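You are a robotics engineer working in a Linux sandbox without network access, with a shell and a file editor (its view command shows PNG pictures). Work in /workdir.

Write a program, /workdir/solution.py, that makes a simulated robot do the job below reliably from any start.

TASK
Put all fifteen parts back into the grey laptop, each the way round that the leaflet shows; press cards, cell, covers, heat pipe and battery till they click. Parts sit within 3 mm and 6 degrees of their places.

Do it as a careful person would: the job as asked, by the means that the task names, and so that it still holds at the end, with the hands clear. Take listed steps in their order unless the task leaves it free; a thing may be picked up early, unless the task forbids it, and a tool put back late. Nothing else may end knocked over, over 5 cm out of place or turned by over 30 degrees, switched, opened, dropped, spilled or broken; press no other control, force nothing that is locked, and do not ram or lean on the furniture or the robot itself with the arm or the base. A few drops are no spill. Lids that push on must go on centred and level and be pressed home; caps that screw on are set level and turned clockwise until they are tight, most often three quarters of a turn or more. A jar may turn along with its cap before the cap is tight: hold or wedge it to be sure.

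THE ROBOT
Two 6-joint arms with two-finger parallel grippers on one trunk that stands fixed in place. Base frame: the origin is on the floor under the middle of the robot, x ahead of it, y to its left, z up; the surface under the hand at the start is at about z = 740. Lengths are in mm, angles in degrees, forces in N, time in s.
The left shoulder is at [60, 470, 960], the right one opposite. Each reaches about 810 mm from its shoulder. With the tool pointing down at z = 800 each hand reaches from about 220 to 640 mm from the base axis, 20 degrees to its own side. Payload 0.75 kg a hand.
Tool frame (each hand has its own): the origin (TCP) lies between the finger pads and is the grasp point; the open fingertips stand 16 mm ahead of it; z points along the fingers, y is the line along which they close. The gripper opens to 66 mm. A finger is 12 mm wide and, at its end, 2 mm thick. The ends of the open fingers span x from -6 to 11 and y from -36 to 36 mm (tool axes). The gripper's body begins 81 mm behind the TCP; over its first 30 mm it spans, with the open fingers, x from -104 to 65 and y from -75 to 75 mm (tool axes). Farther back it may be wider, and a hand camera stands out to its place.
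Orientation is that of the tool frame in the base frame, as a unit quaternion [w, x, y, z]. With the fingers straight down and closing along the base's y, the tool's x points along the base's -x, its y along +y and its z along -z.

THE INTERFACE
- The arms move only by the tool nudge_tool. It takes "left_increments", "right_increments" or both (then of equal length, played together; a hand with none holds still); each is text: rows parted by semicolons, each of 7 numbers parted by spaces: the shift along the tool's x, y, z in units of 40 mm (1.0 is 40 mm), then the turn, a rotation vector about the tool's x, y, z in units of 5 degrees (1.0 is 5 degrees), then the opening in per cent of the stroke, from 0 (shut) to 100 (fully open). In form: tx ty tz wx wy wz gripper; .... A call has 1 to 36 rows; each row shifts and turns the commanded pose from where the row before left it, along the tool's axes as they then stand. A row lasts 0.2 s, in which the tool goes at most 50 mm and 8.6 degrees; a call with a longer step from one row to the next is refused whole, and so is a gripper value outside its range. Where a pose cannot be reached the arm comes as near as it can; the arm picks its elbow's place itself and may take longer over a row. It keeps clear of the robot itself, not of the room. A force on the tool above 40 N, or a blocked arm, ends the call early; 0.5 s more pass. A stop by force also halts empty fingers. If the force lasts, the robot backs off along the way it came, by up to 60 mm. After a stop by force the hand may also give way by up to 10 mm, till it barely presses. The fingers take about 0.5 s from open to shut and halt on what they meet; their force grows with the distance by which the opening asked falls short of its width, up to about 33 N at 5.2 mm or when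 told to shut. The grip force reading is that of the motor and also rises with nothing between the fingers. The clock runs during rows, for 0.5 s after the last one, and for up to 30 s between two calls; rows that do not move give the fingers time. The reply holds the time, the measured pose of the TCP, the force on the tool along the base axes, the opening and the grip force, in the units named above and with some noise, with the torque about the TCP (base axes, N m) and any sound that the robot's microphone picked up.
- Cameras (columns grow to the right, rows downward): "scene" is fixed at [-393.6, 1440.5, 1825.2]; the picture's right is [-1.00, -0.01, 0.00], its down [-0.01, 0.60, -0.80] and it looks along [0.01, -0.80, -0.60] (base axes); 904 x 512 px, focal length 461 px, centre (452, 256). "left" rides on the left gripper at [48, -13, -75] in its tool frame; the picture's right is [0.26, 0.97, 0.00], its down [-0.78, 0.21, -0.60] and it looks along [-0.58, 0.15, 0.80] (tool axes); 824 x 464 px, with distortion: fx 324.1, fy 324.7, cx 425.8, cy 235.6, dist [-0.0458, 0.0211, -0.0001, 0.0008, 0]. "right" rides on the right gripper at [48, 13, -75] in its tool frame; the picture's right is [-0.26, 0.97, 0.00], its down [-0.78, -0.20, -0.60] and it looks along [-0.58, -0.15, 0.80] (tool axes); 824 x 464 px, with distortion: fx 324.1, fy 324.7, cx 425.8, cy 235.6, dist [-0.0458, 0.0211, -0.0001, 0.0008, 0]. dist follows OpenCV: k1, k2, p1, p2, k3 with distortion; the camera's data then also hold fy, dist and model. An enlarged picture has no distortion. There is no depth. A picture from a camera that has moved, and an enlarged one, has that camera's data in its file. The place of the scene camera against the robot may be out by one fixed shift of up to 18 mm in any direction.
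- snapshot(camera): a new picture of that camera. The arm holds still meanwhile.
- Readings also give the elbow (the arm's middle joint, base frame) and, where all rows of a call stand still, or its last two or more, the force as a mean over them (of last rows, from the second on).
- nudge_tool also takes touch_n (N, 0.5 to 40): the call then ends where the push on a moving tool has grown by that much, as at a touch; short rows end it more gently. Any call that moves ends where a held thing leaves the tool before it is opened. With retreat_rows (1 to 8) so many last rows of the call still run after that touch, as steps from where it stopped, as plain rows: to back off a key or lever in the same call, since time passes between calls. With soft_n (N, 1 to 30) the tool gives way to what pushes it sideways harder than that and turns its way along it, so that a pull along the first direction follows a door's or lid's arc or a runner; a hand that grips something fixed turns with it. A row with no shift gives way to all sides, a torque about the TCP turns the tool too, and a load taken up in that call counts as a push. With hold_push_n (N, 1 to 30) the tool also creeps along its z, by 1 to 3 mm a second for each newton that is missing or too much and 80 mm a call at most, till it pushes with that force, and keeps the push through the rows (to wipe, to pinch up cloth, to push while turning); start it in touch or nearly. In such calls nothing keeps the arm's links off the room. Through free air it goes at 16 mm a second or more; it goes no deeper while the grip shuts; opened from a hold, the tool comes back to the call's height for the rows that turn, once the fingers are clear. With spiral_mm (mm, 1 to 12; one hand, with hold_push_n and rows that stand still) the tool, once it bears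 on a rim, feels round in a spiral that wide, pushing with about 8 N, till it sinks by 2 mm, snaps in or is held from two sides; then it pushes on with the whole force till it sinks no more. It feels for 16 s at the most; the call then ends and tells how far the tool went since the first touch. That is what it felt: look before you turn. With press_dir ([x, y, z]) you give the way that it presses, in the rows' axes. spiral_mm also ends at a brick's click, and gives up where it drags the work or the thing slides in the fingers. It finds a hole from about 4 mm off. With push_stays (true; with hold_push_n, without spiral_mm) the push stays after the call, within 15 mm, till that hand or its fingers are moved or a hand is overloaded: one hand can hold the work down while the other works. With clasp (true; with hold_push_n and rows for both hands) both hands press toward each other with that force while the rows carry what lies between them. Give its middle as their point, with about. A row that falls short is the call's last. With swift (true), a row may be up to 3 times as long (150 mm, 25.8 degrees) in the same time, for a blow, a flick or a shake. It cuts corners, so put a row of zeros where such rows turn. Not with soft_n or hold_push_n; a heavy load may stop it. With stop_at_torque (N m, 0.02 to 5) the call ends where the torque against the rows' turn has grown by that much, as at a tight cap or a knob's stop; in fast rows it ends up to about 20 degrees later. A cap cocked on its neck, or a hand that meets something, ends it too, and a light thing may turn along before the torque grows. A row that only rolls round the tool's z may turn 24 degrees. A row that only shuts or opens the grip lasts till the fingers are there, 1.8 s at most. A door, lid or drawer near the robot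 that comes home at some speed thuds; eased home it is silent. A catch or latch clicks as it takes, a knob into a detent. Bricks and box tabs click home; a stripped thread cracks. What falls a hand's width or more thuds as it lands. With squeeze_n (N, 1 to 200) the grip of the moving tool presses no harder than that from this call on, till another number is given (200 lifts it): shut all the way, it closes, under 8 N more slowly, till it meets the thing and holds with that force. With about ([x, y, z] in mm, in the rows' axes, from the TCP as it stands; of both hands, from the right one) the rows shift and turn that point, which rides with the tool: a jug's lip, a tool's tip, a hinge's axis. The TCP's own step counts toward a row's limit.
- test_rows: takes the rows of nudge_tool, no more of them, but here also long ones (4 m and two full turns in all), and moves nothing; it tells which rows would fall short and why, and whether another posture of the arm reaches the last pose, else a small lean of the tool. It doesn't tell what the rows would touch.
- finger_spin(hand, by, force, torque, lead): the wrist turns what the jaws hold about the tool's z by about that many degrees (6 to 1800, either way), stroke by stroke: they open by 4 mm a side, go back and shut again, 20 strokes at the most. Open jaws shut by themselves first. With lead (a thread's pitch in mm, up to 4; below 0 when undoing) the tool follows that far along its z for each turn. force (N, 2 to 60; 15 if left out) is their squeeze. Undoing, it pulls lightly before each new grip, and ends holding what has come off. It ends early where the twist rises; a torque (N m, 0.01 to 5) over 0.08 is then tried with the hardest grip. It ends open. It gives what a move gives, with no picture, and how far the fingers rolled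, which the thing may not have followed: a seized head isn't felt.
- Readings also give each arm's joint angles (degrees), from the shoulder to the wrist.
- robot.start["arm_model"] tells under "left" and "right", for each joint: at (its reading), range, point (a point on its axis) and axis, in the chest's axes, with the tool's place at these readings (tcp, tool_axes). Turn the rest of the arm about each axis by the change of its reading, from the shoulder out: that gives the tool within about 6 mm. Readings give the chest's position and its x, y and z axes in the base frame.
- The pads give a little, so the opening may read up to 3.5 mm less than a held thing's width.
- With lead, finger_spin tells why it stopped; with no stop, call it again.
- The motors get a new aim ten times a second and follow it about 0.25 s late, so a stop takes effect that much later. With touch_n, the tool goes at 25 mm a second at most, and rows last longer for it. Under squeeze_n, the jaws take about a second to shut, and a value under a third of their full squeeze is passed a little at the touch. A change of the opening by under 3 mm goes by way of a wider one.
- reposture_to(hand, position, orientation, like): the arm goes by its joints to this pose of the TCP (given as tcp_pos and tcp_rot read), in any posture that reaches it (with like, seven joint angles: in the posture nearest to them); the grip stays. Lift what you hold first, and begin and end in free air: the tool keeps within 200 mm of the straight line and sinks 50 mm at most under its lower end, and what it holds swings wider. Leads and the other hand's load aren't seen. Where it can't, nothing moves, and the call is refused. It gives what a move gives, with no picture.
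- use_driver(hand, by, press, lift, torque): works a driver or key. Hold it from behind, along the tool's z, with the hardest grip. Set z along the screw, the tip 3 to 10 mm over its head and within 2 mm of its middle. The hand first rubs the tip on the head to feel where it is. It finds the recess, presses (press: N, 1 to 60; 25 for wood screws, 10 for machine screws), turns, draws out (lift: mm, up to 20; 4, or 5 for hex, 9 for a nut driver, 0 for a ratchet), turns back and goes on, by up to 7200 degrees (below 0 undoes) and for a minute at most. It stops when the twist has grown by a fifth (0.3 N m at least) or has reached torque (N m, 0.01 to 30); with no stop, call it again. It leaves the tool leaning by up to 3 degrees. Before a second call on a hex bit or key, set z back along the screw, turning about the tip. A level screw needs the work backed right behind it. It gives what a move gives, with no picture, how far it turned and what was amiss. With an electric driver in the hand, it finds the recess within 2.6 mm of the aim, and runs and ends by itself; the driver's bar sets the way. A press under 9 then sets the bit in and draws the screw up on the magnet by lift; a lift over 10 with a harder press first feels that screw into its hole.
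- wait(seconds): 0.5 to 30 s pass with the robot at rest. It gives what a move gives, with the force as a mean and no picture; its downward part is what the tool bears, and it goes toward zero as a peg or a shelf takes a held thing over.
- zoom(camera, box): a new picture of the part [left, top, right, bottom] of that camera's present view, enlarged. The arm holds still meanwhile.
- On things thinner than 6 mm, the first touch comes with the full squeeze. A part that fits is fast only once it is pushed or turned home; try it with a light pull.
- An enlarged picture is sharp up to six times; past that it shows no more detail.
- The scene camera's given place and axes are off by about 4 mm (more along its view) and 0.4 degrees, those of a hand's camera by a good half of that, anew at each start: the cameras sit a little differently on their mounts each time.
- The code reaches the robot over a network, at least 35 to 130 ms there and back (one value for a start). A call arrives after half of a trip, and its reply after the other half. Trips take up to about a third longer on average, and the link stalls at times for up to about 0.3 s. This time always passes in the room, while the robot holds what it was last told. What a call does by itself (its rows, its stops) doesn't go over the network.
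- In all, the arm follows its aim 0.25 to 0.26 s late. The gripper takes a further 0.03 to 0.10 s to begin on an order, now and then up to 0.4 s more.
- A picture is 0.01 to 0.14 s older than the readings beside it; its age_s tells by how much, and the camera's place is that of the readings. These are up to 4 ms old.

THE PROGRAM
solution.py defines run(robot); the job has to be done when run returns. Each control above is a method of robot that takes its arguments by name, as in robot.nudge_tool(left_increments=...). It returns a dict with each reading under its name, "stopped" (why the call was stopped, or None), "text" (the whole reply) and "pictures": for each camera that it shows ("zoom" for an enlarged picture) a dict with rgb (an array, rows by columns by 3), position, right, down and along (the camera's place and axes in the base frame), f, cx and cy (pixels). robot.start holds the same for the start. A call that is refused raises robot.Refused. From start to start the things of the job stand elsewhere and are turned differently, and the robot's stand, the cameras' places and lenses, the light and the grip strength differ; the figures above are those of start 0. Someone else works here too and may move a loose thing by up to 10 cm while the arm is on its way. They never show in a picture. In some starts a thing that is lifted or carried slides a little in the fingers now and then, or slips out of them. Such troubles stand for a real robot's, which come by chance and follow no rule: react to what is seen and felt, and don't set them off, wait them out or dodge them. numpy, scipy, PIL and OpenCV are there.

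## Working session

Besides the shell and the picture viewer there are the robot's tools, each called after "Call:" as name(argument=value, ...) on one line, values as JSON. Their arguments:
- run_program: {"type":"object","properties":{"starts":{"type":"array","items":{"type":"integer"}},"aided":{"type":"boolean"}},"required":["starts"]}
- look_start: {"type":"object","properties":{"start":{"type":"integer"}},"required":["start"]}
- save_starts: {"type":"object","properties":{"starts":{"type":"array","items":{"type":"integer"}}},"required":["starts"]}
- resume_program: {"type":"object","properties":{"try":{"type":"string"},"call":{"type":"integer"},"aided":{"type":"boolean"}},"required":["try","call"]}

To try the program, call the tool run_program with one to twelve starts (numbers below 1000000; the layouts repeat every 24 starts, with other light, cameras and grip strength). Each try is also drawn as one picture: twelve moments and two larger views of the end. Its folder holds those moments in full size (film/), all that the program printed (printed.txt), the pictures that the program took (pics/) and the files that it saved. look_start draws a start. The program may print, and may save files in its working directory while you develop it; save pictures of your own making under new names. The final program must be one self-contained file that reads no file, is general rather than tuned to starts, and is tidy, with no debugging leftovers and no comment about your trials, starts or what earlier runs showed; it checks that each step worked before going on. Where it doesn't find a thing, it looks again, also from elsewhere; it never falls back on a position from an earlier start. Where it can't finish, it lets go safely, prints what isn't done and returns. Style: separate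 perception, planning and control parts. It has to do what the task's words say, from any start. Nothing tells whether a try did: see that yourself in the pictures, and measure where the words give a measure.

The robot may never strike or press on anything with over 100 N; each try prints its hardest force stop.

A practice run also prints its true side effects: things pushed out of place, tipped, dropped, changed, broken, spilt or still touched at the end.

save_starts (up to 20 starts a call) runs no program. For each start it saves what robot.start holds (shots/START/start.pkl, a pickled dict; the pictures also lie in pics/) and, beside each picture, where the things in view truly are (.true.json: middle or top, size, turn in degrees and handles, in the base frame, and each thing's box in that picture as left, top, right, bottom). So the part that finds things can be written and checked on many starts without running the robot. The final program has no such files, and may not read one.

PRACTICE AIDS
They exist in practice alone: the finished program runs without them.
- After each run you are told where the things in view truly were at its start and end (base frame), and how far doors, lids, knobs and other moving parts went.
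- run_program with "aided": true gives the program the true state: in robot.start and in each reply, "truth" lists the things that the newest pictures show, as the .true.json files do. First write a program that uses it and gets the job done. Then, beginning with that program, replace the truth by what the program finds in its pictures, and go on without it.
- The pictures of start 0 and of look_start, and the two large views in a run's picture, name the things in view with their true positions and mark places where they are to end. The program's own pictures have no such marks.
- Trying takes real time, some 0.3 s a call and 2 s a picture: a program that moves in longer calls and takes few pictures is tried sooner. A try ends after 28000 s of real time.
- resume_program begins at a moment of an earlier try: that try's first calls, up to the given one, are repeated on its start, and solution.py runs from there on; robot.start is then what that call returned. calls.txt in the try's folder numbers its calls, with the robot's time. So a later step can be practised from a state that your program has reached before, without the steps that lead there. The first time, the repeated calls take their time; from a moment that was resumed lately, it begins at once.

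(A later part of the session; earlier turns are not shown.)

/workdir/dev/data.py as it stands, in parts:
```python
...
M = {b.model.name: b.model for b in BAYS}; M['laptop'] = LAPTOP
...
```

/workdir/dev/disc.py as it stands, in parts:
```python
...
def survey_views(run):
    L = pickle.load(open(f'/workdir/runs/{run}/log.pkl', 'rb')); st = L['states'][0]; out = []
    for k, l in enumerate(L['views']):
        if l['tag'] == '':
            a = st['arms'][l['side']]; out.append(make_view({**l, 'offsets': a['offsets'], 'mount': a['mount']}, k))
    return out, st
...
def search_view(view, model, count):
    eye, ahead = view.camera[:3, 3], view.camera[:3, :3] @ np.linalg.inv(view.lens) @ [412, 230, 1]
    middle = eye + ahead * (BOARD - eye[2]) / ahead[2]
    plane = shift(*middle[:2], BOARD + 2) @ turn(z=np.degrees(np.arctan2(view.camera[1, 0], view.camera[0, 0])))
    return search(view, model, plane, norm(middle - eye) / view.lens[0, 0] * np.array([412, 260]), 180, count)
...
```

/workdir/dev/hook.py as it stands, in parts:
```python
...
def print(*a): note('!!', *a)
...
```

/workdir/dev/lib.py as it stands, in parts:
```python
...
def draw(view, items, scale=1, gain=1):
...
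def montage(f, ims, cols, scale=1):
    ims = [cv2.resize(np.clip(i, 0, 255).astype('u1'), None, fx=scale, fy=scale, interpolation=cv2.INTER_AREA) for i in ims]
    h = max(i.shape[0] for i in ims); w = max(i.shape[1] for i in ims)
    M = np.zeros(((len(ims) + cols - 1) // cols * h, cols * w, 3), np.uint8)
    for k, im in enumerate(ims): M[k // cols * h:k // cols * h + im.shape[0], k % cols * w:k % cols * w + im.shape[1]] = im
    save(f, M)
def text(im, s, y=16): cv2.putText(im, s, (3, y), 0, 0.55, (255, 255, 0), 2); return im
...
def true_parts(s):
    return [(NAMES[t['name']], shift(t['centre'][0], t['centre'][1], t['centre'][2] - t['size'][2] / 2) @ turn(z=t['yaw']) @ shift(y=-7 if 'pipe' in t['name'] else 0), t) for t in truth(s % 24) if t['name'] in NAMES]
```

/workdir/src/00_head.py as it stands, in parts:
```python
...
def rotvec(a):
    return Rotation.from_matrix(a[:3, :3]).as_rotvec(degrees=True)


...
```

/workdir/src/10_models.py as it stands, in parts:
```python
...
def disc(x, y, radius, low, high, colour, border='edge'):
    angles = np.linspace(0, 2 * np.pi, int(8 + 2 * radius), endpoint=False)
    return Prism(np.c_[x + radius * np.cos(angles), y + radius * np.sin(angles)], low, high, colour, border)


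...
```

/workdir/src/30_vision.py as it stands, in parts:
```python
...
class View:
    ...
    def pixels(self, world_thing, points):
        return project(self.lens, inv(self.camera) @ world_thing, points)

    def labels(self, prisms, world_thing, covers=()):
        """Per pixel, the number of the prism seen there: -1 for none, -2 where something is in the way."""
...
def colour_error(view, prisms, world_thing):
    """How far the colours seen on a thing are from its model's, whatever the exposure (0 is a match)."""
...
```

```bash
cd /workdir && cat dev/hook.py dev/mk.sh dev/res.py dev/lib.py dev/data.py dev/disc.py dev/show.py dev/lands.py; ls runs dev
```

```text
# ---- development only
import pickle, time, traceback, base64, zlib, sys, builtins
np.set_printoptions(suppress=True, precision=2, linewidth=200)
LOG, SEEN, MOVES, NOW, CALLS, STATES, TAG, JOB = [], [], [], [0.0], [0], [], [''], []
def note(*a): builtins.print(f'{NOW[0]:6.1f} #{CALLS[0]}', *a, flush=True)
def print(*a): note('!!', *a)
def wrapped(owner, name):
    def deco(f):
        old = owner[name] if isinstance(owner, dict) else getattr(owner, name)
        new = lambda *a, **k: f(old, *a, **k)
        owner.__setitem__(name, new) if isinstance(owner, dict) else setattr(owner, name, new)
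    return deco
G = globals()
@wrapped(Arm, 'look')
def _(old, self, *a):
    v = old(self, *a); v.number = len(LOG); s = JOB[0].scene
    LOG.append(dict(side=self.side, jpg=cv2.imencode('.jpg', v.image.astype('u1'), [1, 96])[1], lens=v.lens, joints=v.joints, gap=v.gap, offsets=self.offsets.copy(), mount=self.mount.copy(), given=self.given_mount, t=self.reply['time_s'], tag=TAG[0], by=sys._getframe(2).f_code.co_name + '/' + sys._getframe(3).f_code.co_name, call=CALLS[0],
                    seated=s and {BAYS.index(b): T for b, T in s.seated.items()}, loose=s and [(p.model.name, p.pose) for p in s.loose], laptop=s and s.laptop))
    return v
@wrapped(Arm, 'send')
def _(old, self, aims, rest=0):
    before = self.aim.copy(), self.read.copy()
    try: old(self, aims, rest)
    finally:
        r = self.reply; NOW[0] = r['time_s']
        MOVES.append(dict(side=self.side, before=before, aim=self.aim.copy(), read=self.read.copy(), n=len(aims), t=r['time_s'], sag=self.sag.copy(), force=r[self.side + '_ft_force'], torque=r[self.side + '_ft_torque'], gap=self.gap, opening=self.opening, call=CALLS[0], by=sys._getframe(2).f_code.co_name))
        if r.get('heard') or r['stopped']: note('    heard', r.get('heard'), 'stopped', r['stopped'])
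@wrapped(G, 'sight')
def _(old, view, model, guess, doubt, *a):
    s = old(view, model, guess, doubt, *a); SEEN.append((view.number, model.name, s.pose, guess, s.support))
    note('    sight', view.number, f'{s.support:.2f} {s.length:.0f}', s.pose[:3, 3] - guess[:3, 3], rotvec(inv(guess) @ s.pose), 'at', s.pose[:3, 3].round(1), f'tilt {tilt_of(s.pose):.1f}'); return s
@wrapped(Scene, 'track_laptop')
def _(old, self, view, *a):
    b = self.laptop; r = old(self, view, *a); SEEN.append((view.number, 'laptop', self.laptop, b, self.support[0]))
    note('    laptop', view.number, f'{self.support[0]:.2f} {self.support[1]:.0f}', self.laptop[:3, 3] - b[:3, 3], rotvec(inv(self.level) @ self.laptop), f'z {self.laptop[2, 3]:.1f}'); return r
@wrapped(Scene, 'discover')
def _(old, self, views, models):
    before = list(self.loose); r = old(self, views, models)
    note('  discover', [v.number for v in views], len(models), [(p.model.name, *p.pose[:2, 3].round().astype(int).tolist(), round(yaw_of(p.pose))) for p in self.loose if p not in before]); return r
@wrapped(G, 'calibrate_joints')
def _(old, arms, *a):
    r = old(arms, *a); note('calibrated', r[0][:3, 3], r[1], [arm.offsets for arm in arms]); return r
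@wrapped(Arm, 'creep')
def _(old, self, goal, point, *a):
    c, e = CALLS[0], pose_error(self.tool, goal, point); r = old(self, goal, point, *a)
    note('    creep', CALLS[0] - c, e.round(1), '->', pose_error(self.tool, goal, point).round(1), f'{r:.1f}'); return r
@wrapped(Errand, 'best_pick')
def _(old, self, tried):
    p = old(self, tried)
    if p.side: note('PICK', self.model.name, self.part.pose[:3, 3].round(), p.side, f'cost {p.cost:.1f} pitch {np.degrees(np.arcsin(p.grasp.part_tool[2, 0])):.0f} spin {p.spin} width {p.grasp.hold.width} at', apply(p.grasp.part_tool, TIP).round(0))
    return p
@wrapped(Job, 'grip')
def _(old, self, arm, model, lying, pick):
    r = old(self, arm, model, lying, pick); note(f'  held gap {arm.gap}', 'tip in part', apply(inv(r), FINGERTIP).round(1).tolist(), 'turn', rotvec(r @ pick.grasp.part_tool).round(1)); return r
@wrapped(Job, 'land')
def _(old, self, arm, model, held, standing, hover):
    note('  land at', standing[:3, 3], round(tilt_of(standing))); r = old(self, arm, model, held, standing, hover)
    e = inv(self.scene.laptop @ standing) @ arm.tool @ r; note('  landed', e[:3, 3], rotvec(e)); return r
@wrapped(Arm, 'lean')
def _(old, self, force, point, *a):
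    old(self, force, point, *a); note('    lean', force, apply(inv(JOB[0].scene.laptop) @ self.tool, point), self.reply[self.side + '_ft_force'])
@wrapped(Job, 'inspect')
def _(old, self, arm, model, lying):
    r = old(self, arm, model, lying); note('  LIES', model.name, (inv(lying) @ r)[:3, 3], rotvec(inv(lying) @ r)); return r
@wrapped(Job, 'refit')
def _(old, self, bay):
    STATES.append(state(self)); TAG[0] = BAYS.index(bay); note('== bay', TAG[0], bay.model.name, 'state', len(STATES) - 1); old(self, bay)
    note('== done' if bay in self.scene.seated else '== FAILED', TAG[0])
@wrapped(Job, '__init__')
def _(old, self, robot): JOB[:] = [self]; old(self, robot)
class Counting:
    def __init__(s, robot): s.robot = robot; s.start = robot.start; s.Refused = robot.Refused
    def __getattr__(s, name):
        f = getattr(s.robot, name)
        def g(**kw): CALLS[0] += 1; return f(**kw)
        return g
def dump(**extra): pickle.dump(dict(views=LOG, seen=SEEN, moves=MOVES, states=STATES, **extra), open('log.pkl', 'wb'))
def state(job):
    s = job.scene
    return dict(calls=CALLS[0], bay=len(STATES), arms={k: {n: v for n, v in a.__dict__.items() if n not in ('robot', 'reply')} for k, a in job.arms.items()},
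                busy=job.busy and job.busy.side, laptop=s.laptop, leaflet=s.leaflet, loose=[(p.model.name, p.pose) for p in s.loose], seated={BAYS.index(b): T for b, T in s.seated.items()})
def restore(robot, st):
    job = Job.__new__(Job); job.arms = {}; CALLS[0] = st['calls']; models = {b.model.name: b.model for b in BAYS}; JOB[:] = [job]
    for k, d in st['arms'].items():
        a = job.arms[k] = Arm.__new__(Arm); a.robot, a.reply = robot, robot.start; a.__dict__.update(d)
    job.busy = job.arms.get(st['busy']); s = job.scene = Scene(st['laptop']); s.leaflet = st['leaflet']
    s.loose = [Part(models[n], T) for n, T in st['loose']]; s.seated = {BAYS[k]: T for k, T in st['seated'].items()}
    return job
_run = run
def run(robot):
    t = time.process_time()
    try: _run(Counting(robot))
    except Exception: traceback.print_exc(file=sys.stdout)
    note('cpu', round(time.process_time() - t), 'views', len(LOG)); dump()
#!/bin/bash
cd /workdir; cat src/*.py > solution.py; if [ -n "$1" ]; then cat dev/hook.py "$@" >> solution.py; fi; python -c "import ast;ast.parse(open('solution.py').read())" && wc -l solution.py
"usage: res.py run state_index script  -> solution.py with the embedded state STATE"
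import pickle, sys, base64, zlib, subprocess
L = pickle.load(open(f'/workdir/runs/{sys.argv[1]}/log.pkl', 'rb')); st = L['states'][int(sys.argv[2])]
open('/tmp/_state.py', 'w').write(f"STATE = pickle.loads(zlib.decompress(base64.b64decode('{base64.b64encode(zlib.compress(pickle.dumps(st))).decode()}')))\n")
subprocess.run(['/workdir/dev/mk.sh', '/tmp/_state.py', sys.argv[3]]); print('call', st['calls'])
import glob, pickle, sys, json, time
import os
for _f in sorted(glob.glob(os.environ.get('SRC', '/workdir/src') + '/*.py')): exec(compile(open(_f).read(), _f, 'exec'))
np.set_printoptions(suppress=True, precision=2, linewidth=220)
exec(open('/workdir/dev/truth.py').read())
def save(f, im): cv2.imwrite(f, np.ascontiguousarray(np.clip(im, 0, 255).astype('u1')[..., ::-1]))
def _m(p, R): return pose(p, Rotation.from_matrix(np.array(R).T).as_matrix())
CAM = {'left': _m([47.6, -13, -75], [[0.257, 0.966, 0], [-0.775, 0.206, -0.598], [-0.578, 0.153, 0.802]]), 'right': _m([47.6, 12.6, -74.8], [[-0.257, 0.966, 0], [-0.775, -0.206, -0.598], [-0.578, -0.153, 0.802]])}
class FakeArm:
    def __init__(s, side, offsets=None, mount=None): s.side = side; s.offsets = np.zeros(6) if offsets is None else np.array(offsets); s.mount = CAM[side] if mount is None else mount
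def draw(view, items, scale=1, gain=1):
    "items: (prisms, pose[, covers])"
    im = cv2.resize(np.clip(view.image * gain, 0, 255).astype('u1'), None, fx=scale, fy=scale, interpolation=cv2.INTER_CUBIC)
    for it in items:
        e = expected_edges(view, *it)
        if len(e.points) == 0: continue
        off, found = measure_edges(view.image, e, 3.0); found = ((abs(off) < 1.7) * found).max(1) > 0.5
        for p, f in zip((e.pixels + 0.5) * scale - 0.5, found): cv2.circle(im, tuple((p * 16).astype(int)), 12, (0, 255, 0) if f else (255, 0, 255), -1, cv2.LINE_AA, 4)
    return im
def montage(f, ims, cols, scale=1):
    ims = [cv2.resize(np.clip(i, 0, 255).astype('u1'), None, fx=scale, fy=scale, interpolation=cv2.INTER_AREA) for i in ims]
    h = max(i.shape[0] for i in ims); w = max(i.shape[1] for i in ims)
    M = np.zeros(((len(ims) + cols - 1) // cols * h, cols * w, 3), np.uint8)
    for k, im in enumerate(ims): M[k // cols * h:k // cols * h + im.shape[0], k % cols * w:k % cols * w + im.shape[1]] = im
    save(f, M)
def text(im, s, y=16): cv2.putText(im, s, (3, y), 0, 0.55, (255, 255, 0), 2); return im
def make_view(l, k=0):
    a = FakeArm(l['side'], l['offsets'], l['mount']); a.given_mount = l['given']; K = l['lens']
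    v = View(dict(rgb=cv2.imdecode(l['jpg'], 1), f=K[0, 0], cx=K[0, 2] + .5, cy=K[1, 2] + .5), a, l['joints'], l['gap']); v.tag = l['tag']; v.t = l['t']; v.number = k
    return v
class Lazy:
    def __init__(s, logs): s.logs = logs
    def __len__(s): return len(s.logs)
    def __getitem__(s, k): return make_view(s.logs[k], k)
def load(run, as_logged=True):
    L = pickle.load(open(f'/workdir/runs/{run}/log.pkl', 'rb'))
    return Lazy(L['views']), None, L
def calib(views, arms):
    for a in arms.values(): calibrate_mount(a, [v for v in views if v.arm is a and v.tag in ('sweep', 'first', 'calib')])
    for v in views: v.locate()
    S = []
    for v in views:
        if v.tag in ('first', 'calib'):
            C = candidates(v, LAPTOP, shift(520, 50, 750) @ turn(z=-90), (200, 200), 25, 3)
            s = max((fit(v, LAPTOP.prisms, c, (20, 20, 20, 5, 5, 5), 10) for c in C), key=lambda s: s.support)
            S.append((v, inv(v.camera) @ s.pose)); v.support = s.support; lap = s.pose
    lap, miss = calibrate_joints(list(arms.values()), S, shift(*lap[:2, 3], 750) @ turn(z=yaw_of(lap)))
    for v in views: v.locate()
    return lap, miss, S
NAMES = {'laptop touchpad': TOUCHPAD, 'laptop speaker': SPEAKER, 'cooling fan': FAN, 'green memory module': MEMORY, 'black drive card': DRIVE, 'white wireless card': WIRELESS, 'clock cell': CELL, 'red port board': PORT_BOARD, 'copper heat pipe': HEAT_PIPE, 'blue heat spreader': SPREADER, 'perforated shield': SHIELD, 'slim battery': BATTERY}
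def true_parts(s):
    return [(NAMES[t['name']], shift(t['centre'][0], t['centre'][1], t['centre'][2] - t['size'][2] / 2) @ turn(z=t['yaw']) @ shift(y=-7 if 'pipe' in t['name'] else 0), t) for t in truth(s % 24) if t['name'] in NAMES]
exec(open('/workdir/dev/lib.py').read())
M = {b.model.name: b.model for b in BAYS}; M['laptop'] = LAPTOP
def samples(runs):
    "one entry per (view, thing): best logged sighting"
    out = []
    for run in runs:
        views, arms, L = load(run, True); best = {}
        for k, n, T, g, s in L['seen']:
            if (k, n) not in best or s > best[k, n]['support']: best[k, n] = dict(run=run, k=k, name=n, pose=T, guess=g, support=s, by=L['views'][k]['by'], log=L['views'][k])
        out += best.values()
    return out
def rectified(view, T, half, z, px):
    xs, ys = np.arange(-half[0], half[0], 1 / px) + 0.5 / px, -(np.arange(-half[1], half[1], 1 / px) + 0.5 / px)
    P = np.dstack([*np.meshgrid(xs, ys), np.full((len(ys), len(xs)), z)])
    return sample(view.image, view.pixels(T, P), cv2.INTER_CUBIC)
def gridded(im, half, px, prisms=(), step=10):
    im = np.clip(im, 0, 255).astype('u1').copy()
    for x in range(-int(half[0] // step) * step, int(half[0]) + 1, step):
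        for y in range(-int(half[1] // step) * step, int(half[1]) + 1, step): cv2.circle(im, (int((x + half[0]) * px), int((half[1] - y) * px)), 1 + (x == 0 and y == 0), (255, 255, 0), -1)
    for p in prisms: cv2.polylines(im, [(np.c_[(p.outline[:, 0] + half[0]) * px, (half[1] - p.outline[:, 1]) * px] * 16 - 8).astype(np.int32)], True, (255, 0, 255), 1, cv2.LINE_AA, 4)
    return im
"disc.py run...: search merits on survey views against the truth"
exec(open('/workdir/dev/data.py').read())
from multiprocessing import Pool
cv2.setNumThreads(1)
def survey_views(run):
    L = pickle.load(open(f'/workdir/runs/{run}/log.pkl', 'rb')); st = L['states'][0]; out = []
    for k, l in enumerate(L['views']):
        if l['tag'] == '':
            a = st['arms'][l['side']]; out.append(make_view({**l, 'offsets': a['offsets'], 'mount': a['mount']}, k))
    return out, st
def work(run):
    views, st = survey_views(run); T = true_parts(int(run.split('start')[1])); lines = [run]; t = time.time()
    for model in dict.fromkeys(b.model for b in BAYS):
        row = []
        for v in [v for v in views if (v.number in (5, 6, 11, 12)) != (model is HEAT_PIPE) and v.number < 13]:
            for value, s in search_view(v, model, 1 + 2 * sum(b.model is model for b in BAYS)):
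                true = [p for p in T if p[0] is model and norm(p[1][:2, 3] - s.pose[:2, 3]) < 14]
                ok = true and (not model.period or abs(wrap(yaw_of(s.pose) - yaw_of(true[0][1]), model.period)) < 10)
                if value > 0.35 or true: row.append((-value, f"{v.number}:{value:.2f}{'' if ok else '?' if true else 'X'}"))
        lines.append(f'  {model.name:14} ' + ' '.join(r[1] for r in sorted(row)))
    return '\n'.join(lines) + f'\n  {time.time() - t:.0f} s'
def search_view(view, model, count):
    eye, ahead = view.camera[:3, 3], view.camera[:3, :3] @ np.linalg.inv(view.lens) @ [412, 230, 1]
    middle = eye + ahead * (BOARD - eye[2]) / ahead[2]
    plane = shift(*middle[:2], BOARD + 2) @ turn(z=np.degrees(np.arctan2(view.camera[1, 0], view.camera[0, 0])))
    return search(view, model, plane, norm(middle - eye) / view.lens[0, 0] * np.array([412, 260]), 180, count)
if __name__ == '__main__':
    with Pool(2) as p: print('\n'.join(p.map(work, sys.argv[1:])))
exec(open('/workdir/dev/lib.py').read())
"show.py [-cX0,Y0,X1,Y1] [-zZOOM] [-p] run views... [run views...]"
M = {b.model.name: b.model for b in BAYS}
args = sys.argv[1:]; ims = []; crop = None; plain = '-p' in args; z = 1
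for a in args:
    if a.startswith('-c'): crop = [int(x) for x in a[2:].split(',')]
    elif a.startswith('-z'): z = float(a[2:])
for a in args:
    if a.startswith('-'): pass
    elif 'start' in a: views, arms, L = load(a, True); run = a
    else:
        k = int(a); v = views[k]; items = []; cov = []
        for s in L['seen']:
            if s[0] == k and s[1] != 'laptop': items = [(M[s[1]].prisms, s[2])]; cov = [(M[s[1]], s[2])]
        for s in L['seen']:
            if s[0] == k and s[1] == 'laptop':
                sc = Scene(s[2]); sc.seated = {BAYS[i]: T for i, T in L['views'][k]['seated'].items()}; items.append((sc.laptop_prisms(), s[2], cov))
        im = draw(v, [] if plain else items, z, 1.2)
        if crop: im = im[int(crop[1]*z):int(crop[3]*z), int(crop[0]*z):int(crop[2]*z)].copy()
        ims.append(text(im, f"{run[4:]} {k} {L['views'][k]['by']}"))
montage('/tmp/a.png', ims, max(1, 1700 // ims[0].shape[1]))
import sys,re,glob
rows=[]
for f in sorted(glob.glob(f'/workdir/runs/{sys.argv[1]}_*/printed.txt')):
    cur=None
    for l in open(f):
        if '== bay' in l: bay=l.split('== bay')[1].split('state')[0]
        elif 'landed' in l: cur=[int(bay.split()[0]),f"{bay[:12]:12} {f.split('start')[1].split('/')[0]:>4} "+re.sub(r'\s+',' ',l.split('landed')[1].strip()).ljust(44)]; rows.append(cur)
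        elif 'LIES' in l and cur: cur[1]+=' -> '+re.sub(r'\s+',' ',l[l.index('['):].strip())
        elif 'heard' in l and cur: cur[1]+=' <'+l.split('heard')[1].split('stopped')[0].strip()+'>'
        elif 'PICK' in l: cur=None
for r in sorted(rows,key=lambda r:r[0]): print(r[1])
dev:
T006.pkl
T008.pkl
ba.py
ba0.pkl
ba1.pkl
ba2.pkl
base.py
bench.py
core0.py
data.py
disc.py
e1.py
e2.py
e3.py
e4.py
e5.py
fitguide.py
fitlap.py
gold.py
guides.py
hook.py
kin.py
lands.py
lapfit.pkl
laps.pkl
lapshow.py
lib.py
lm.py
map.pkl
mk.sh
mkmap.py
mont.py
ortho_scene.py
partortho.py
partortho2.py
refine.py
refit_parts.py
res.py
show.py
truth.py
vis.py
worst.py
x1.py
x2.py
x3.py

runs:
003_start1
004_start0
005_start0
006_start0
007_start0
008_start0
009_start0
009_start13
009_start2
009_start4
010_start11
010_start20
011_start11
012_start11
013_start0
013_start1
013_start11
013_start20
```

```bash
cd /workdir && export OMP_NUM_THREADS=1 && time python dev/disc.py 013_start0 013_start1 013_start11 013_start20
```

```text
013_start0
  speaker        11:0.90 5:0.86 12:0.76 11:0.29 12:0.23
  touchpad       11:0.74 12:0.73
  fan            5:0.86 11:0.83 11:0.83 5:0.82 11:0.54
  memory module  6:0.81 5:0.81 6:0.80 5:0.77
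  port board     5:0.84 6:0.82
  wireless card  11:0.50X 11:0.40 12:0.36X
  clock cell     11:0.84 5:0.82X 11:0.72X 12:0.57X 5:0.53X 6:0.49X 6:0.49X
  drive card     12:0.82 11:0.71
  shield         6:0.98 5:0.98 6:0.71X 11:0.52X 11:0.50X 12:0.49X 6:0.49X 12:0.47X
  heat spreader  11:0.68 11:0.43
  heat pipe      4:0.46 1:0.18 10:0.15
  battery        11:0.68 12:0.52
  40 s
013_start1
  speaker        6:0.90 12:0.88 11:0.46X
  touchpad       12:0.77 11:0.75
  fan            11:0.88 5:0.43? 5:0.31? 5:-0.23?
  memory module  5:0.82 5:0.81 6:0.80 6:0.80 6:0.41
  port board     6:0.86 5:0.82
  wireless card  11:0.78 11:0.38X 12:0.37X
  clock cell     12:0.91 11:0.88 11:0.71X 5:0.52X 5:0.48X 6:0.44X
  drive card     11:0.78 12:0.73
  shield         6:0.90X 6:0.88 6:0.71X
  heat spreader  12:0.72 11:0.67 11:0.48 12:0.46
  heat pipe      1:0.76 10:0.70 4:0.38
  battery        11:0.89 12:0.76
  34 s
013_start11
  speaker        12:0.93 11:0.90 6:0.44
  touchpad       11:0.80 12:0.78
  fan            6:0.85 12:0.79 12:0.78 11:0.75 11:0.75 6:0.19? 11:-0.28?
  memory module  6:0.81 6:0.80 5:0.80 5:0.79 6:0.38X
  port board     6:0.85 5:0.80
  wireless card  11:0.77 11:0.41X 12:0.38X 12:0.38X
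  clock cell     11:0.86 11:0.77X 12:0.72X 6:0.67X 6:0.62X 5:0.51X 6:0.50X
  drive card     11:0.70 12:0.68
  shield         6:0.97 5:0.97 6:0.50X 6:0.46X 12:0.43X 11:0.41X
  heat spreader  11:0.72
  heat pipe      1:0.84 4:0.63 10:0.43
  battery        12:0.74
  45 s
013_start20
  speaker        6:0.90 12:0.89 5:0.89 11:0.86 5:0.38 5:0.35X
  touchpad       11:0.77 12:0.72 12:0.71
  fan            6:0.83 11:0.81 11:0.79 12:0.75 6:0.26? 12:0.26? 6:0.23? 12:-0.02? 11:-0.18?
  memory module  5:0.81 6:0.81 6:0.81
  port board     6:0.83 5:0.81
  wireless card  11:0.74 12:0.41X 12:0.36X
  clock cell     12:0.92 11:0.85 11:0.82X 12:0.72X 6:0.58X 6:0.52X 5:0.50X 6:0.47X
  drive card     11:0.78 11:0.76 12:0.71
  shield         6:0.46X 12:0.44X 12:0.44X 6:0.43X 12:0.42X 6:0.41X
  heat spreader  12:0.82 11:0.66 11:0.48
  heat pipe      1:0.81 10:0.64 4:0.62 7:0.28
  battery        11:0.74 12:0.66 11:-0.30? 12:-0.33?
  34 s
real	1m20.718s
user	2m22.056s
sys	0m11.974s
```

```bash
cd /workdir && sed -n 1,140p runs/013_start1/printed.txt | cut -c1-220
```

```text
  47.4 #28 calibrated [498.79 -20.46 751.59] [0.83 0.59 0.59 1.24 1.17 1.3  1.06 1.3  0.58] [array([-0.63, -0.15, -0.27,  1.67, -0.1 ,  2.82]), array([-1.5 , -0.3 ,  0.22,  3.34, -0.34, -1.82])]
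  47.4 #28   discover [0, 1, 2, 3, 4, 7, 8, 9, 10] 1 [('heat pipe', 306, -4, -91)]
  47.4 #28   discover [5, 6, 11, 12] 11 [('battery', 342, 214, -10), ('shield', 306, -360, -108), ('heat spreader', 494, 251, -92), ('speaker', 510, -521, -114), ('speaker', 491, 496, 113), ('memory module', 425, -377, -
  79.9 #30   discover [13] 1 []
  83.0 #32   discover [14] 1 []
  86.4 #34   discover [15] 1 []
  89.6 #36   discover [16] 1 []
  93.0 #38   discover [17] 1 []
  96.0 #40   discover [18] 1 []
  99.4 #42   discover [19] 1 []
 108.7 #45   discover [20] 1 []
 112.4 #47   discover [21] 1 []
 115.7 #49   discover [22] 1 []
 118.9 #51   discover [23] 1 []
 122.0 #53   discover [24] 1 []
 122.0 #53 == bay 0 speaker state 0
 122.0 #53 PICK speaker [491. 496. 740.] left cost 0.0 pitch 14 spin 0 width 24 at [0. 2. 5.]
 127.9 #56     sight 25 0.99 327 [-0.92 -1.37  0.77] [-0.08 -0.94  0.12] at [489.7 494.7 740.8] tilt 0.9
 129.4 #58     sight 26 0.82 327 [-0.23  0.02  1.17] [0.93 0.04 0.05] at [489.5 494.7 741.9] tilt 1.2
 131.7 #60     creep 2 [-0.9  1.2  0.7 -0.2  0.7 -0.1] -> [ 0.6 -0.2  0.4 -0.7  0.2  0.2] 0.7
 133.1 #62     sight 27 0.84 327 [0.16 0.06 0.14] [0.59 0.19 0.12] at [489.6 494.8 742.1] tilt 1.6
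 134.3 #63     creep 1 [-0.2  0.4 -1.8 -0.5  0.6  0.1] -> [-1.6  0.2 -0.4 -0.4  1.1  0.3] 1.8
 137.4 #66     sight 28 0.90 254 [0.4  0.39 0.15] [ 0.09  0.02 -0.07] at [490.6 494.6 766.6] tilt 1.3
 137.4 #66   held gap 22.9 tip in part [[-0.2, -3.7, 4.4], [-0.2, 6.0, 6.6]] turn [-0.   1.2 -0.2]
 147.3 #69     sight 29 0.91 254 [-0.01 -1.37  0.32] [-0.1  -0.1  -0.09] at [429.5 120.9 774.7] tilt 1.1
 147.3 #69     laptop 29 0.90 725 [-0.26 -3.57 -0.6 ] [-0.09 -0.05  0.  ] z 751.0
 147.3 #69   land at [-137.   -72.    -2.3] 0
 148.7 #71     sight 30 0.90 255 [ 0.05 -0.12 -0.36] [-0.17 -0.26  0.04] at [427.4 112.7 754.3] tilt 0.7
 148.7 #71     laptop 30 0.93 537 [ 0.18 -0.05  0.34] [0.14 0.36 0.  ] z 751.3
 150.0 #72     creep 1 [ 1.4  0.3  2.7  0.6 -1.1 -0.6] -> [-0.1 -0.6  0.7 -0.6 -1.4  0. ] 0.6
 151.2 #74     sight 31 0.99 254 [ 0.31  0.15 -0.35] [ 0.66  0.57 -0.19] at [430.  111.6 754.6] tilt 1.0
 151.2 #74     laptop 31 0.86 534 [0.32 0.06 0.03] [ 0.12  0.39 -0.  ] z 751.4
 153.7 #76     creep 1 [-4.   3.8 -9.1 -0.1  0.3  0.9] -> [ 0.1 -0.5  1.6 -1.1 -1.   0.2] 0.5
 154.9 #78     sight 32 0.99 257 [-0.17 -0.25  0.  ] [ 0.59 -0.35 -0.08] at [429.1 112.1 754. ] tilt 0.8
 154.9 #78     laptop 32 0.87 516 [-0.15 -0.11 -0.08] [0.06 0.54 0.  ] z 751.3
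 158.4 #81     creep 2 [-2.7  2.4 -5.7  0.1  0.4  0.4] -> [-0.3 -0.2  0.8  0.6  0.5 -0.1] 0.6
 159.6 #83     sight 33 0.92 253 [-0.19 -0.14  0.54] [0.29 0.13 0.07] at [427.2 114.3 750.3] tilt 0.8
 159.6 #83     laptop 33 0.91 465 [-0.09  0.15 -0.36] [-0.01  0.73  0.  ] z 750.9
 159.6 #83   landed [ 0.77 -0.27  0.08] [ 0.74 -0.52 -0.06]
 162.9 #86     sight 34 0.96 310 [-0.51  1.13 -0.54] [ 0.75 -1.12  0.04] at [426.9 114.5 749.8] tilt 0.8
 162.9 #86     laptop 34 0.91 611 [-0.18 -0.26 -0.16] [-0.06 -0.11  0.  ] z 750.8
 162.9 #86   LIES speaker [-1.24 -0.66  1.57] [ 0.79 -0.28  0.17]
 162.9 #86 == done 0
 162.9 #86 == bay 1 speaker state 1
 162.9 #86 PICK speaker [ 510. -521.  742.] right cost 0.0 pitch 14 spin 0 width 24 at [0. 2. 5.]
 182.6 #91     sight 35 1.00 299 [-0.79  0.94  0.33] [ 0.58 -0.29 -0.58] at [ 509.5 -519.9  742.7] tilt 0.6
 184.0 #93     sight 36 0.88 327 [0.32 0.5  0.56] [0.47 1.01 0.05] at [ 509.8 -519.4  743.3] tilt 1.3
 184.0 #93     creep 0 [-0.9 -0.2 -1.5  0.7 -0.6  0.4] -> [-0.9 -0.2 -1.5  0.7 -0.6  0.4] 1.1
 185.6 #95     sight 37 0.87 327 [0.19 0.08 0.31] [-0.35  1.59 -0.13] at [ 510.  -519.3  743.6] tilt 2.4
 185.6 #95     creep 0 [ 1.2  0.4  0.4  1.7 -0.7 -0.2] -> [ 1.2  0.4  0.4  1.7 -0.7 -0.2] 1.7
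 188.8 #98     sight 38 0.85 252 [0.4  0.39 0.63] [0.44 0.24 0.32] at [ 511.3 -519.8  769.8] tilt 3.3
 188.8 #98   held gap 22.7 tip in part [[0.4, -4.1, 3.0], [0.3, 5.7, 5.4]] turn [2.  0.4 0.4]
 192.9 #100     sight 39 0.88 252 [-0.   -1.1   0.19] [-0.36  0.13 -0.03] at [ 431.  -167.2  777.9] tilt 1.5
 192.9 #100     laptop 39 0.83 756 [1.21 3.22 1.83] [ 0.31 -0.07 -0.  ] z 752.6
 192.9 #100   land at [137.  -72.   -2.3] 0
 194.6 #102     sight 40 0.89 252 [ 0.01  0.24 -0.15] [0.16 0.13 0.05] at [ 430.4 -153.2  759.6] tilt 1.7
 194.6 #102     laptop 40 0.87 676 [ 0.03 -0.07  0.6 ] [ 0.4  -0.06 -0.  ] z 753.2
 199.9 #107     creep 5 [-2.  -1.5 -1.7 -0.7  0.4  0.3] -> [ 0.2  0.3  1.8  0.6 -1.   0. ] 0.6
 201.1 #109     sight 41 0.89 252 [-0.19 -0.23 -0.1 ] [ 0.72 -0.09 -0.07] at [ 429.  -156.5  755.8] tilt 0.9
 201.1 #109     laptop 41 0.79 571 [ 0.17 -0.33  0.25] [ 0.57 -0.09  0.  ] z 753.5
 204.6 #112     creep 2 [ -5.1  -3.5 -12.4  -0.6   0.9   0.2] -> [ 0.5  0.5  2.4  0.7 -0.9 -0.3] 0.6
 205.8 #114     sight 42 0.88 252 [0.56 0.19 0.16] [ 0.64  0.04 -0.03] at [ 429.6 -155.4  755.6] tilt 1.1
 205.8 #114     laptop 42 0.82 577 [ 0.22  0.09 -0.1 ] [ 0.55 -0.09  0.  ] z 753.4
 212.6 #120     creep 5 [-4.7 -3.9 -9.4 -0.7  1.3  0.3] -> [-0.3  0.  -0.4  1.1 -0.4 -0.2] 0.4
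 213.8 #122     sight 43 0.87 254 [-0.22 -0.41  0.48] [ 0.51 -0.12 -0.05] at [ 427.2 -157.3  751.9] tilt 1.5
 213.8 #122     laptop 43 0.81 489 [-0.03 -0.06 -0.  ] [ 0.6  -0.17 -0.  ] z 753.4
 213.8 #122   landed [0.9  0.31 1.64] [-0.04 -1.24  0.21]
 217.1 #125     sight 44 0.98 327 [-0.28  0.94 -0.6 ] [-0.25 -0.36 -0.03] at [ 426.6 -156.7  750.1] tilt 0.6
 217.1 #125     laptop 44 0.87 758 [-0.43  1.08 -1.07] [ 0.37  0.13 -0.  ] z 752.3
 217.1 #125   LIES speaker [ 0.02 -0.09  0.89] [-0.01 -0.66 -0.13]
 217.1 #125 == done 1
 217.1 #125 == bay 2 touchpad state 2
 217.1 #125 PICK touchpad [414. 361. 752.] left cost 3.3 pitch 14 spin 0 width 54 at [-26.   0.   0.]
 230.6 #129     sight 45 0.98 318 [ 1.35 -2.49  1.7 ] [ 1.46  1.28 -0.52] at [415.6 359.  753.3] tilt 1.9
 230.6 #129     sight 45 0.73 273 [ 1.71 -2.5   2.36] [-0.22 -0.33 -0.13] at [415.9 359.  754. ] tilt 0.4
 232.2 #131     sight 46 0.96 314 [-0.45 -0.27  0.14] [ 0.21 -0.14 -0.02] at [415.1 358.7 753.5] tilt 2.0
 234.4 #133     creep 2 [ 1.1  2.1 -0.9  0.  -0.6  0.1] -> [-0.5 -0.1  0.2 -0.4 -0.1 -0.1] 0.5
 235.6 #135     sight 47 0.96 305 [ 0.11 -0.02  0.09] [-0.12  0.   -0.  ] at [415.2 358.7 753.6] tilt 1.9
 235.6 #135     creep 0 [ 1.4  0.9 -0.4  0.1 -0.1  0.3] -> [ 1.4  0.9 -0.4  0.1 -0.1  0.3] 1.9
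 238.8 #138     sight 48 0.98 262 [ 0.19 -0.47  0.53] [-0.98 -0.18  0.68] at [416.8 358.7 779.6] tilt 1.8
 238.8 #138   held gap 53.0 tip in part [[-30.4, 0.3, -0.8], [-20.7, 0.1, 1.6]] turn [-0.6  0.  -1.1]
 243.3 #140     sight 49 0.95 258 [-0.94 -0.83 -0.21] [-0.31 -0.01 -0.15] at [431.7 -12.3 764.9] tilt 2.0
 243.3 #140     laptop 49 0.85 850 [-1.58 -1.93  0.72] [0.34 0.08 0.  ] z 753.0
 243.3 #140   land at [  0.  -70.   -2.3] 0
 244.8 #142     sight 50 0.96 259 [-0.08  0.13  0.25] [0.02 0.06 0.08] at [429.7 -23.5 757.3] tilt 0.6
 244.8 #142     laptop 50 0.85 856 [-0.16  0.16  0.64] [ 0.38 -0.04  0.  ] z 753.7
 247.1 #144     creep 2 [ 0.8  1.2  1.2 -0.3 -0.4 -0.1] -> [ 0.1  0.5  0.7 -0.4 -0.2  0.1] 0.6
 248.3 #146     sight 51 0.97 259 [0.32 0.04 0.12] [ 0.19 -0.06 -0.13] at [428.8 -23.9 754.9] tilt 0.8
 248.3 #146     laptop 51 0.87 823 [ 0.03 -0.2  -0.01] [ 0.37 -0.05  0.  ] z 753.6
 253.8 #151     creep 4 [-1.5  4.6 -8.1  0.1  0.6  0.3] -> [-0.   0.4 -0.  -0.8  1.1 -0.1] 0.6
 255.1 #153     sight 52 0.96 260 [ 0.12 -0.35  0.14] [0.03 0.07 0.06] at [428.1 -22.  753.1] tilt 1.7
 255.1 #153     laptop 52 0.86 839 [ 0.33 -0.16 -0.09] [ 0.33 -0.01 -0.  ] z 753.6
 255.1 #153   landed [ 1.3  -0.87  2.54] [1.14 0.82 0.03]
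 258.4 #156     sight 53 0.95 320 [-0.41  0.37 -0.17] [0.64 0.68 0.31] at [428.  -21.4 750.7] tilt 1.2
 258.4 #156     laptop 53 0.86 1085 [-0.1   0.5  -0.26] [ 0.41 -0.   -0.  ] z 753.3
 258.4 #156   LIES touchpad [ 0.05 -0.31  0.19] [0.56 0.67 0.24]
 258.4 #156 == done 2
 258.4 #156 == bay 3 fan state 3
 258.4 #156 PICK fan [701. 290. 747.] left cost 1.5 pitch 32 spin 0 width 54 at [0. 4. 7.]
 267.5 #159     sight 54 1.00 328 [-0.59  4.13 -4.62] [-0.5   0.22  0.46] at [700.5 293.7 742.6] tilt 0.6
 267.5 #159     sight 54 0.62 328 [-0.62  4.08 -4.87] [-0.18  0.27  0.54] at [700.5 293.7 742.4] tilt 0.3
 267.5 #159     sight 54 0.55 328 [-0.63  4.06 -4.88] [0.67 0.17 0.4 ] at [700.5 293.6 742.4] tilt 0.7
 267.5 #159     sight 54 0.62 328 [-0.66  4.08 -4.91] [ 0.05 -0.49  0.32] at [700.4 293.7 742.3] tilt 0.5
 269.4 #161     sight 55 0.94 327 [ 0.31 -0.13  0.18] [0.16 0.21 0.  ] at [700.8 293.6 742.8] tilt 0.6
 270.6 #162     creep 1 [-1.   3.1 -2.9  1.1  0.6  0.3] -> [ 0.4 -0.2 -2.2 -0.   0.3  0.4] 0.7
 272.0 #164     sight 56 0.94 321 [ 0.11 -0.4  -0.18] [-0.24 -0.31  0.15] at [700.9 293.2 742.6] tilt 0.6
 275.3 #167     creep 3 [ 1.7  0.6  2.9 -0.4 -0.2  0.1] -> [-0.1  1.  -2.2  2.2 -1.4  0.3] 4.6
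 278.3 #170     sight 57 0.95 281 [ 0.35  0.33 -0.16] [ 0.15 -0.22  0.31] at [702.6 291.4 761.8] tilt 0.5
 278.3 #170   held gap 52.6 tip in part [[0.0, -1.2, 6.5], [0.0, 7.5, 11.4]] turn [1.3 2.4 0.1]
 281.8 #172     sight 58 0.95 282 [-0.02 -1.63  0.23] [ 0.13  0.82 -0.45] at [562.9  99.8 775.4] tilt 1.5
 281.8 #172     laptop 58 0.82 898 [-0.07  0.55 -1.9 ] [0.07 0.74 0.  ] z 751.4
 281.8 #172   land at [-121.    64.9   -2.3] 0
 283.2 #174     sight 59 0.86 279 [-0.3   0.37  1.35] [-2.47  0.77 -0.27] at [565.7  99.6 764.7] tilt 2.4
 283.2 #174     laptop 59 0.90 697 [0.04 0.1  0.49] [0.06 0.54 0.  ] z 751.9
 284.6 #175     creep 1 [-1.2  0.3 -6.8 -1.1 -2.5  0.7] -> [ 0.2 -0.2  0.  -0.4 -2.8 -0.2] 0.8
 285.9 #177     sight 60 0.97 281 [ 0.28 -0.18 -1.46] [ 0.11 -0.63  0.31] at [564.8  99.7 752.8] tilt 2.5
 285.9 #177     laptop 60 0.94 688 [0.01 0.06 0.37] [-0.07  0.47 -0.  ] z 752.3
 292.6 #183     creep 5 [-2.3  1.5 -2.8  0.3 -2.5 -0.3] -> [-0.7  1.4 -0.5  0.4 -2.7 -0. ] 1.5
 293.8 #185     sight 61 0.92 281 [ 0.04  0.02 -0.27] [ 0.65 -0.64 -0.48] at [565.4  99.6 751.2] tilt 2.0
 293.8 #185     laptop 61 0.95 663 [ 0.05 -0.04 -0.3 ] [-0.09  0.45  0.  ] z 752.0
 300.4 #191     creep 5 [-1.4 -1.3  3.2  0.3 -2.   0.4] -> [ 1.1 -0.6  2.5  2.1 -1.2  0. ] 0.9
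 301.6 #193     sight 62 0.89 281 [ 0.08 -0.28  0.37] [0.41 0.   0.54] at [564.4  99.1 754.7] tilt 1.9
 301.6 #193     laptop 62 0.93 662 [-0.03 -0.25  0.19] [ 0.    0.49 -0.  ] z 752.1
 301.6 #193   landed [1.94 1.12 4.11] [-0.51 -2.35 -0.09]
 304.9 #196     sight 63 0.90 327 [2.18 0.66 0.29] [-0.23 -0.44 -0.11] at [565.6 100.  751.2] tilt 0.2
 304.9 #196     laptop 63 0.82 1154 [ 0.06  0.44 -0.68] [-0.02  0.65  0.  ] z 751.5
 304.9 #196   LIES fan [-0.18  2.22  0.66] [-0.21 -0.61 -0.15]
 304.9 #196 == done 3
 304.9 #196 == bay 4 fan state 4
 304.9 #196 == FAILED 4
 304.9 #196 == bay 5 memory module state 5
 304.9 #196 PICK memory module [ 429. -272.  752.] right cost 2.7 pitch 38 spin 0 width 30 at [6. 0. 2.]
 318.6 #200     sight 64 0.95 489 [ 0.31 -1.55  2.79] [ 0.12 -1.   -0.92] at [ 429.7 -273.8  754.8] tilt 1.0
 318.6 #200     sight 64 0.52 489 [-3.7  -1.66  2.44] [-0.3   0.24 -0.99] at [ 425.7 -273.9  754.4] tilt 0.4
 320.2 #202     sight 65 0.96 488 [0.32 0.23 0.04] [ 0.06 -0.03 -0.  ] at [ 430.  -273.5  754.8] tilt 1.1
 320.2 #202     creep 0 [ 0.  -0.2  1.8 -0.1 -0.3  0.1] -> [ 0.  -0.2  1.8 -0.1 -0.3  0.1] 0.5
 321.6 #204     sight 66 0.96 490 [-0.33  0.07 -0.05] [ 0.03 -0.13  0.04] at [ 429.7 -273.5  754.8] tilt 1.2
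 322.9 #205     creep 1 [-1.2  0.4 -1.4 -0.1  0.4 -0. ] -> [ 0.4  1.   0.7  0.5 -0.   0.3] 1.8
 325.9 #208     sight 67 0.94 422 [-0.03  0.9   0.63] [-0.37 -0.16 -0.03] at [ 427.3 -274.2  780.6] tilt 1.6
 325.9 #208   held gap 28.8 tip in part [[11.9, -0.0, -2.3], [4.0, -0.0, 3.7]] turn [ 0.5  0.4 -0. ]
```

```bash
cd /workdir && export OMP_NUM_THREADS=1 && cat > /tmp/d1.py <<'EOF'
exec(open('/workdir/dev/disc.py').read().split("if __name__")[0])
run, name = sys.argv[1], sys.argv[2]; model = M[name]
views, st = survey_views(run); T = [p for p in true_parts(int(run.split('start')[1])) if p[0] is model]
ims = []
for k in map(int, sys.argv[3:]):
    v = views[k]
    for p in T:
        px = v.pixels(p[1], np.zeros(3))
        if not (0 < px[0] < 824 and 0 < px[1] < 464): continue
        s = fit(v, model.prisms, p[1], (5, 5, 4, 3, 3, 5), 8)
        print(k, 'true-start', f'{s.support:.2f} len {s.length:.0f} col {colour_error(v, model.prisms, s.pose):.2f}', (inv(p[1]) @ s.pose)[:3, 3], rotvec(inv(p[1]) @ s.pose))
        lab = v.labels(model.prisms, s.pose)
        for c in {q.colour for q in model.prisms}:
            seen = v.image[np.isin(lab, [i for i, q in enumerate(model.prisms) if q.colour == c])]
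            if len(seen): print('    ', c, np.median(seen, axis=0), len(seen))
        for val, c in search_view(v, model, 3): print('   cand', f'{val:.2f} {c.support:.2f} {c.length:.0f}', (inv(p[1]) @ c.pose)[:3, 3], rotvec(inv(p[1]) @ c.pose))
        ims.append(text(draw(v, [(model.prisms, s.pose)]), f'{k}'))
montage('/tmp/a.png', ims, 2)
EOF
python /tmp/d1.py 013_start0 'heat pipe' 1 4 7 10
```

```text
1 true-start 0.85 len 494 col 0.04 [-0.9  -5.27  2.66] [-0.89 -2.09  0.01]
     (190, 115, 68) [162. 103.  65.] 13277
   cand 0.18 0.36 568 [ 0.18  9.49 -0.79] [-0.53  2.7   0.38]
   cand -0.17 0.30 673 [-58.31  42.13  -9.21] [-2.92 -1.34 -3.76]
   cand -0.18 0.30 664 [-19.58  36.41  -1.35] [ 1.17 -1.46 -4.31]
4 true-start 0.56 len 370 col 0.08 [-1.38 -4.86  1.73] [ 2.03 -0.22 -0.86]
     (190, 115, 68) [221. 152. 104.] 10992
   cand 0.46 0.54 374 [-1.98 -6.17 -0.78] [ 0.19 -2.16  0.36]
   cand -0.20 0.25 554 [-43.4   43.74  -8.12] [-2.95 -0.85 -4.06]
   cand -0.27 0.16 584 [-39.75  68.83  -3.5 ] [  -1.43   -2.74 -169.6 ]
7 true-start 0.72 len 435 col 0.06 [-1.88 -4.45  2.58] [-2.46  0.85  0.02]
     (190, 115, 68) [211. 139.  92.] 10909
   cand 0.03 0.29 612 [-5.55 18.77 -0.5 ] [-1.47  0.87  8.13]
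   cand -0.15 0.33 683 [-23.08  43.52   1.81] [-1.8  -2.2  -3.93]
   cand -0.21 0.26 648 [-60.23  42.13  -1.64] [ 0.5   0.49 -4.53]
10 true-start 0.43 len 422 col 0.29 [ 2.4   2.23 -3.9 ] [ 0.71 -0.93  0.27]
     (190, 115, 68) [156. 144. 133.] 14608
   cand 0.15 0.38 421 [-2.   -1.37  4.03] [-9.03  7.21 -0.66]
   cand -0.17 0.28 538 [-17.69  44.94  -5.45] [ 4.35  2.42 -5.01]
   cand -0.22 0.24 507 [-44.58  43.46  -5.05] [-0.06 -0.39 -3.16]
```

View /tmp/a.png

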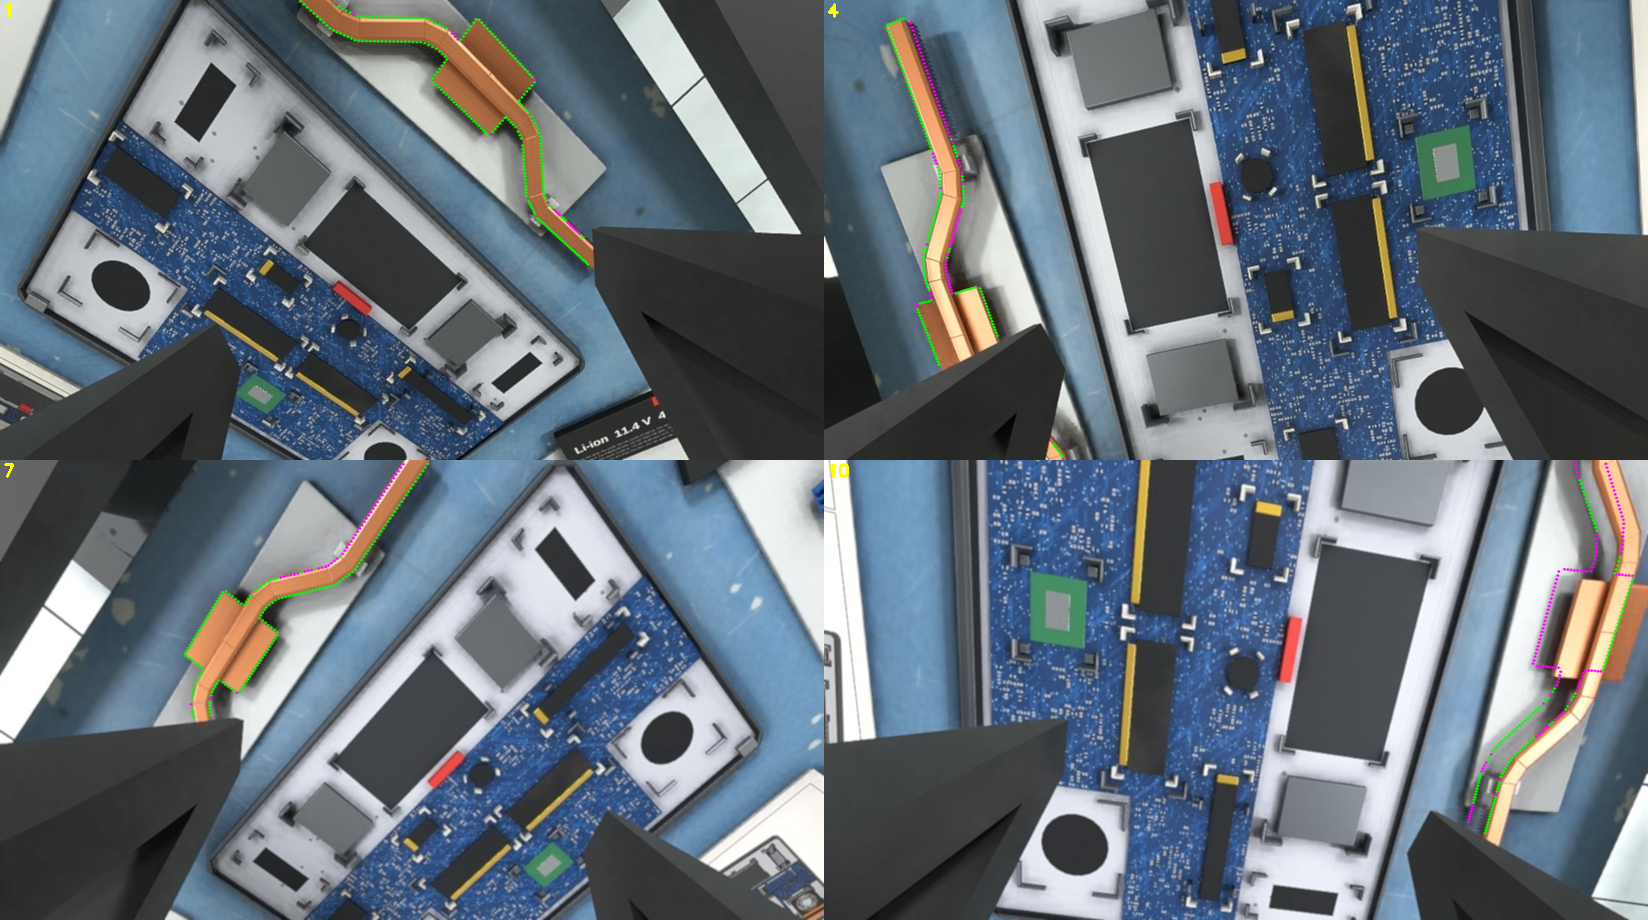

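```bash
cd /workdir && export OMP_NUM_THREADS=1 && python /tmp/d1.py 013_start20 'shield' 5 6 11 12; cp /tmp/a.png /tmp/b.png;  python /tmp/d1.py 013_start1 'shield' 5 6 11 12; cp /tmp/a.png /tmp/c.png; python /tmp/d1.py 013_start0 'wireless card' 11 12; python -c "
import cv2, numpy as np
ims=[cv2.imread(f'/tmp/{n}.png') for n in 'abc']; print([i.shape for i in ims]); w=max(i.shape[1] for i in ims)
cv2.imwrite('/tmp/a.png', np.vstack([np.pad(i,((0,0),(0,w-i.shape[1]),(0,0))) for i in ims]))"
```

```text
6 true-start 1.00 len 486 col 0.03 [ 1.13 -1.54  1.39] [-7.07 -0.95  0.3 ]
     (44, 44, 46) [121. 125. 130.] 337
     (178, 178, 174) [171. 175. 180.] 6011
   cand 0.46 0.52 578 [ 8.05 76.94  0.22] [   2.67   -9.83 -172.48]
   cand 0.43 0.49 731 [75.41 86.17  0.98] [   0.69  -10.07 -171.42]
   cand 0.41 0.47 740 [46.83 82.76 -0.05] [  -0.57   -9.86 -170.79]
5 true-start 0.99 len 279 col 0.02 [ 0.7  -2.29  1.65] [ 0.18  0.59 -0.03]
     (44, 44, 46) [148. 146. 136.] 198
     (178, 178, 174) [188. 186. 176.] 3239
   cand 0.23 0.26 782 [  74.57 -118.66    7.41] [   6.17    3.14 -165.7 ]
   cand -0.03 0.23 782 [ 233.55 -183.77    0.96] [ -9.19   5.11 -73.16]
   cand -0.12 0.15 662 [296.45  25.24  -0.1 ] [   0.34   -0.98 -169.49]
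6 true-start 1.00 len 744 col 0.02 [ 1.91 -3.79  2.68] [-0.19  0.31 -0.08]
     (44, 44, 46) [134. 133. 124.] 541
     (178, 178, 174) [176. 174. 165.] 9908
   cand 0.90 0.91 670 [-17.28  -4.     3.14] [  0.29   0.47 179.82]
   cand 0.88 0.90 772 [ 8.37 -4.4   3.57] [ -0.07   0.62 179.7 ]
   cand 0.71 0.73 782 [33.94 -4.15  3.02] [  0.07   0.39 179.77]
11 true-start 0.60 len 193 col 0.20 [-0.98 -4.45  4.56] [ 0.    0.18 -0.18]
     (190, 186, 172) [244. 244. 237.] 391
     (205, 165, 60) [246. 232. 190.] 200
     (215, 215, 218) [254. 254. 253.] 865
   cand 0.50 0.76 159 [ -18.6  -296.36   -5.78] [ 5.35 -7.5  75.81]
   cand 0.40 0.60 196 [-1.04 -4.21  2.54] [-0.03  0.58  0.01]
   cand -0.32 0.30 166 [-116.69  -71.6    -4.26] [ -1.38   0.55 -86.78]
[(460, 1648, 3), (460, 1648, 3), (460, 1648, 3)]
```

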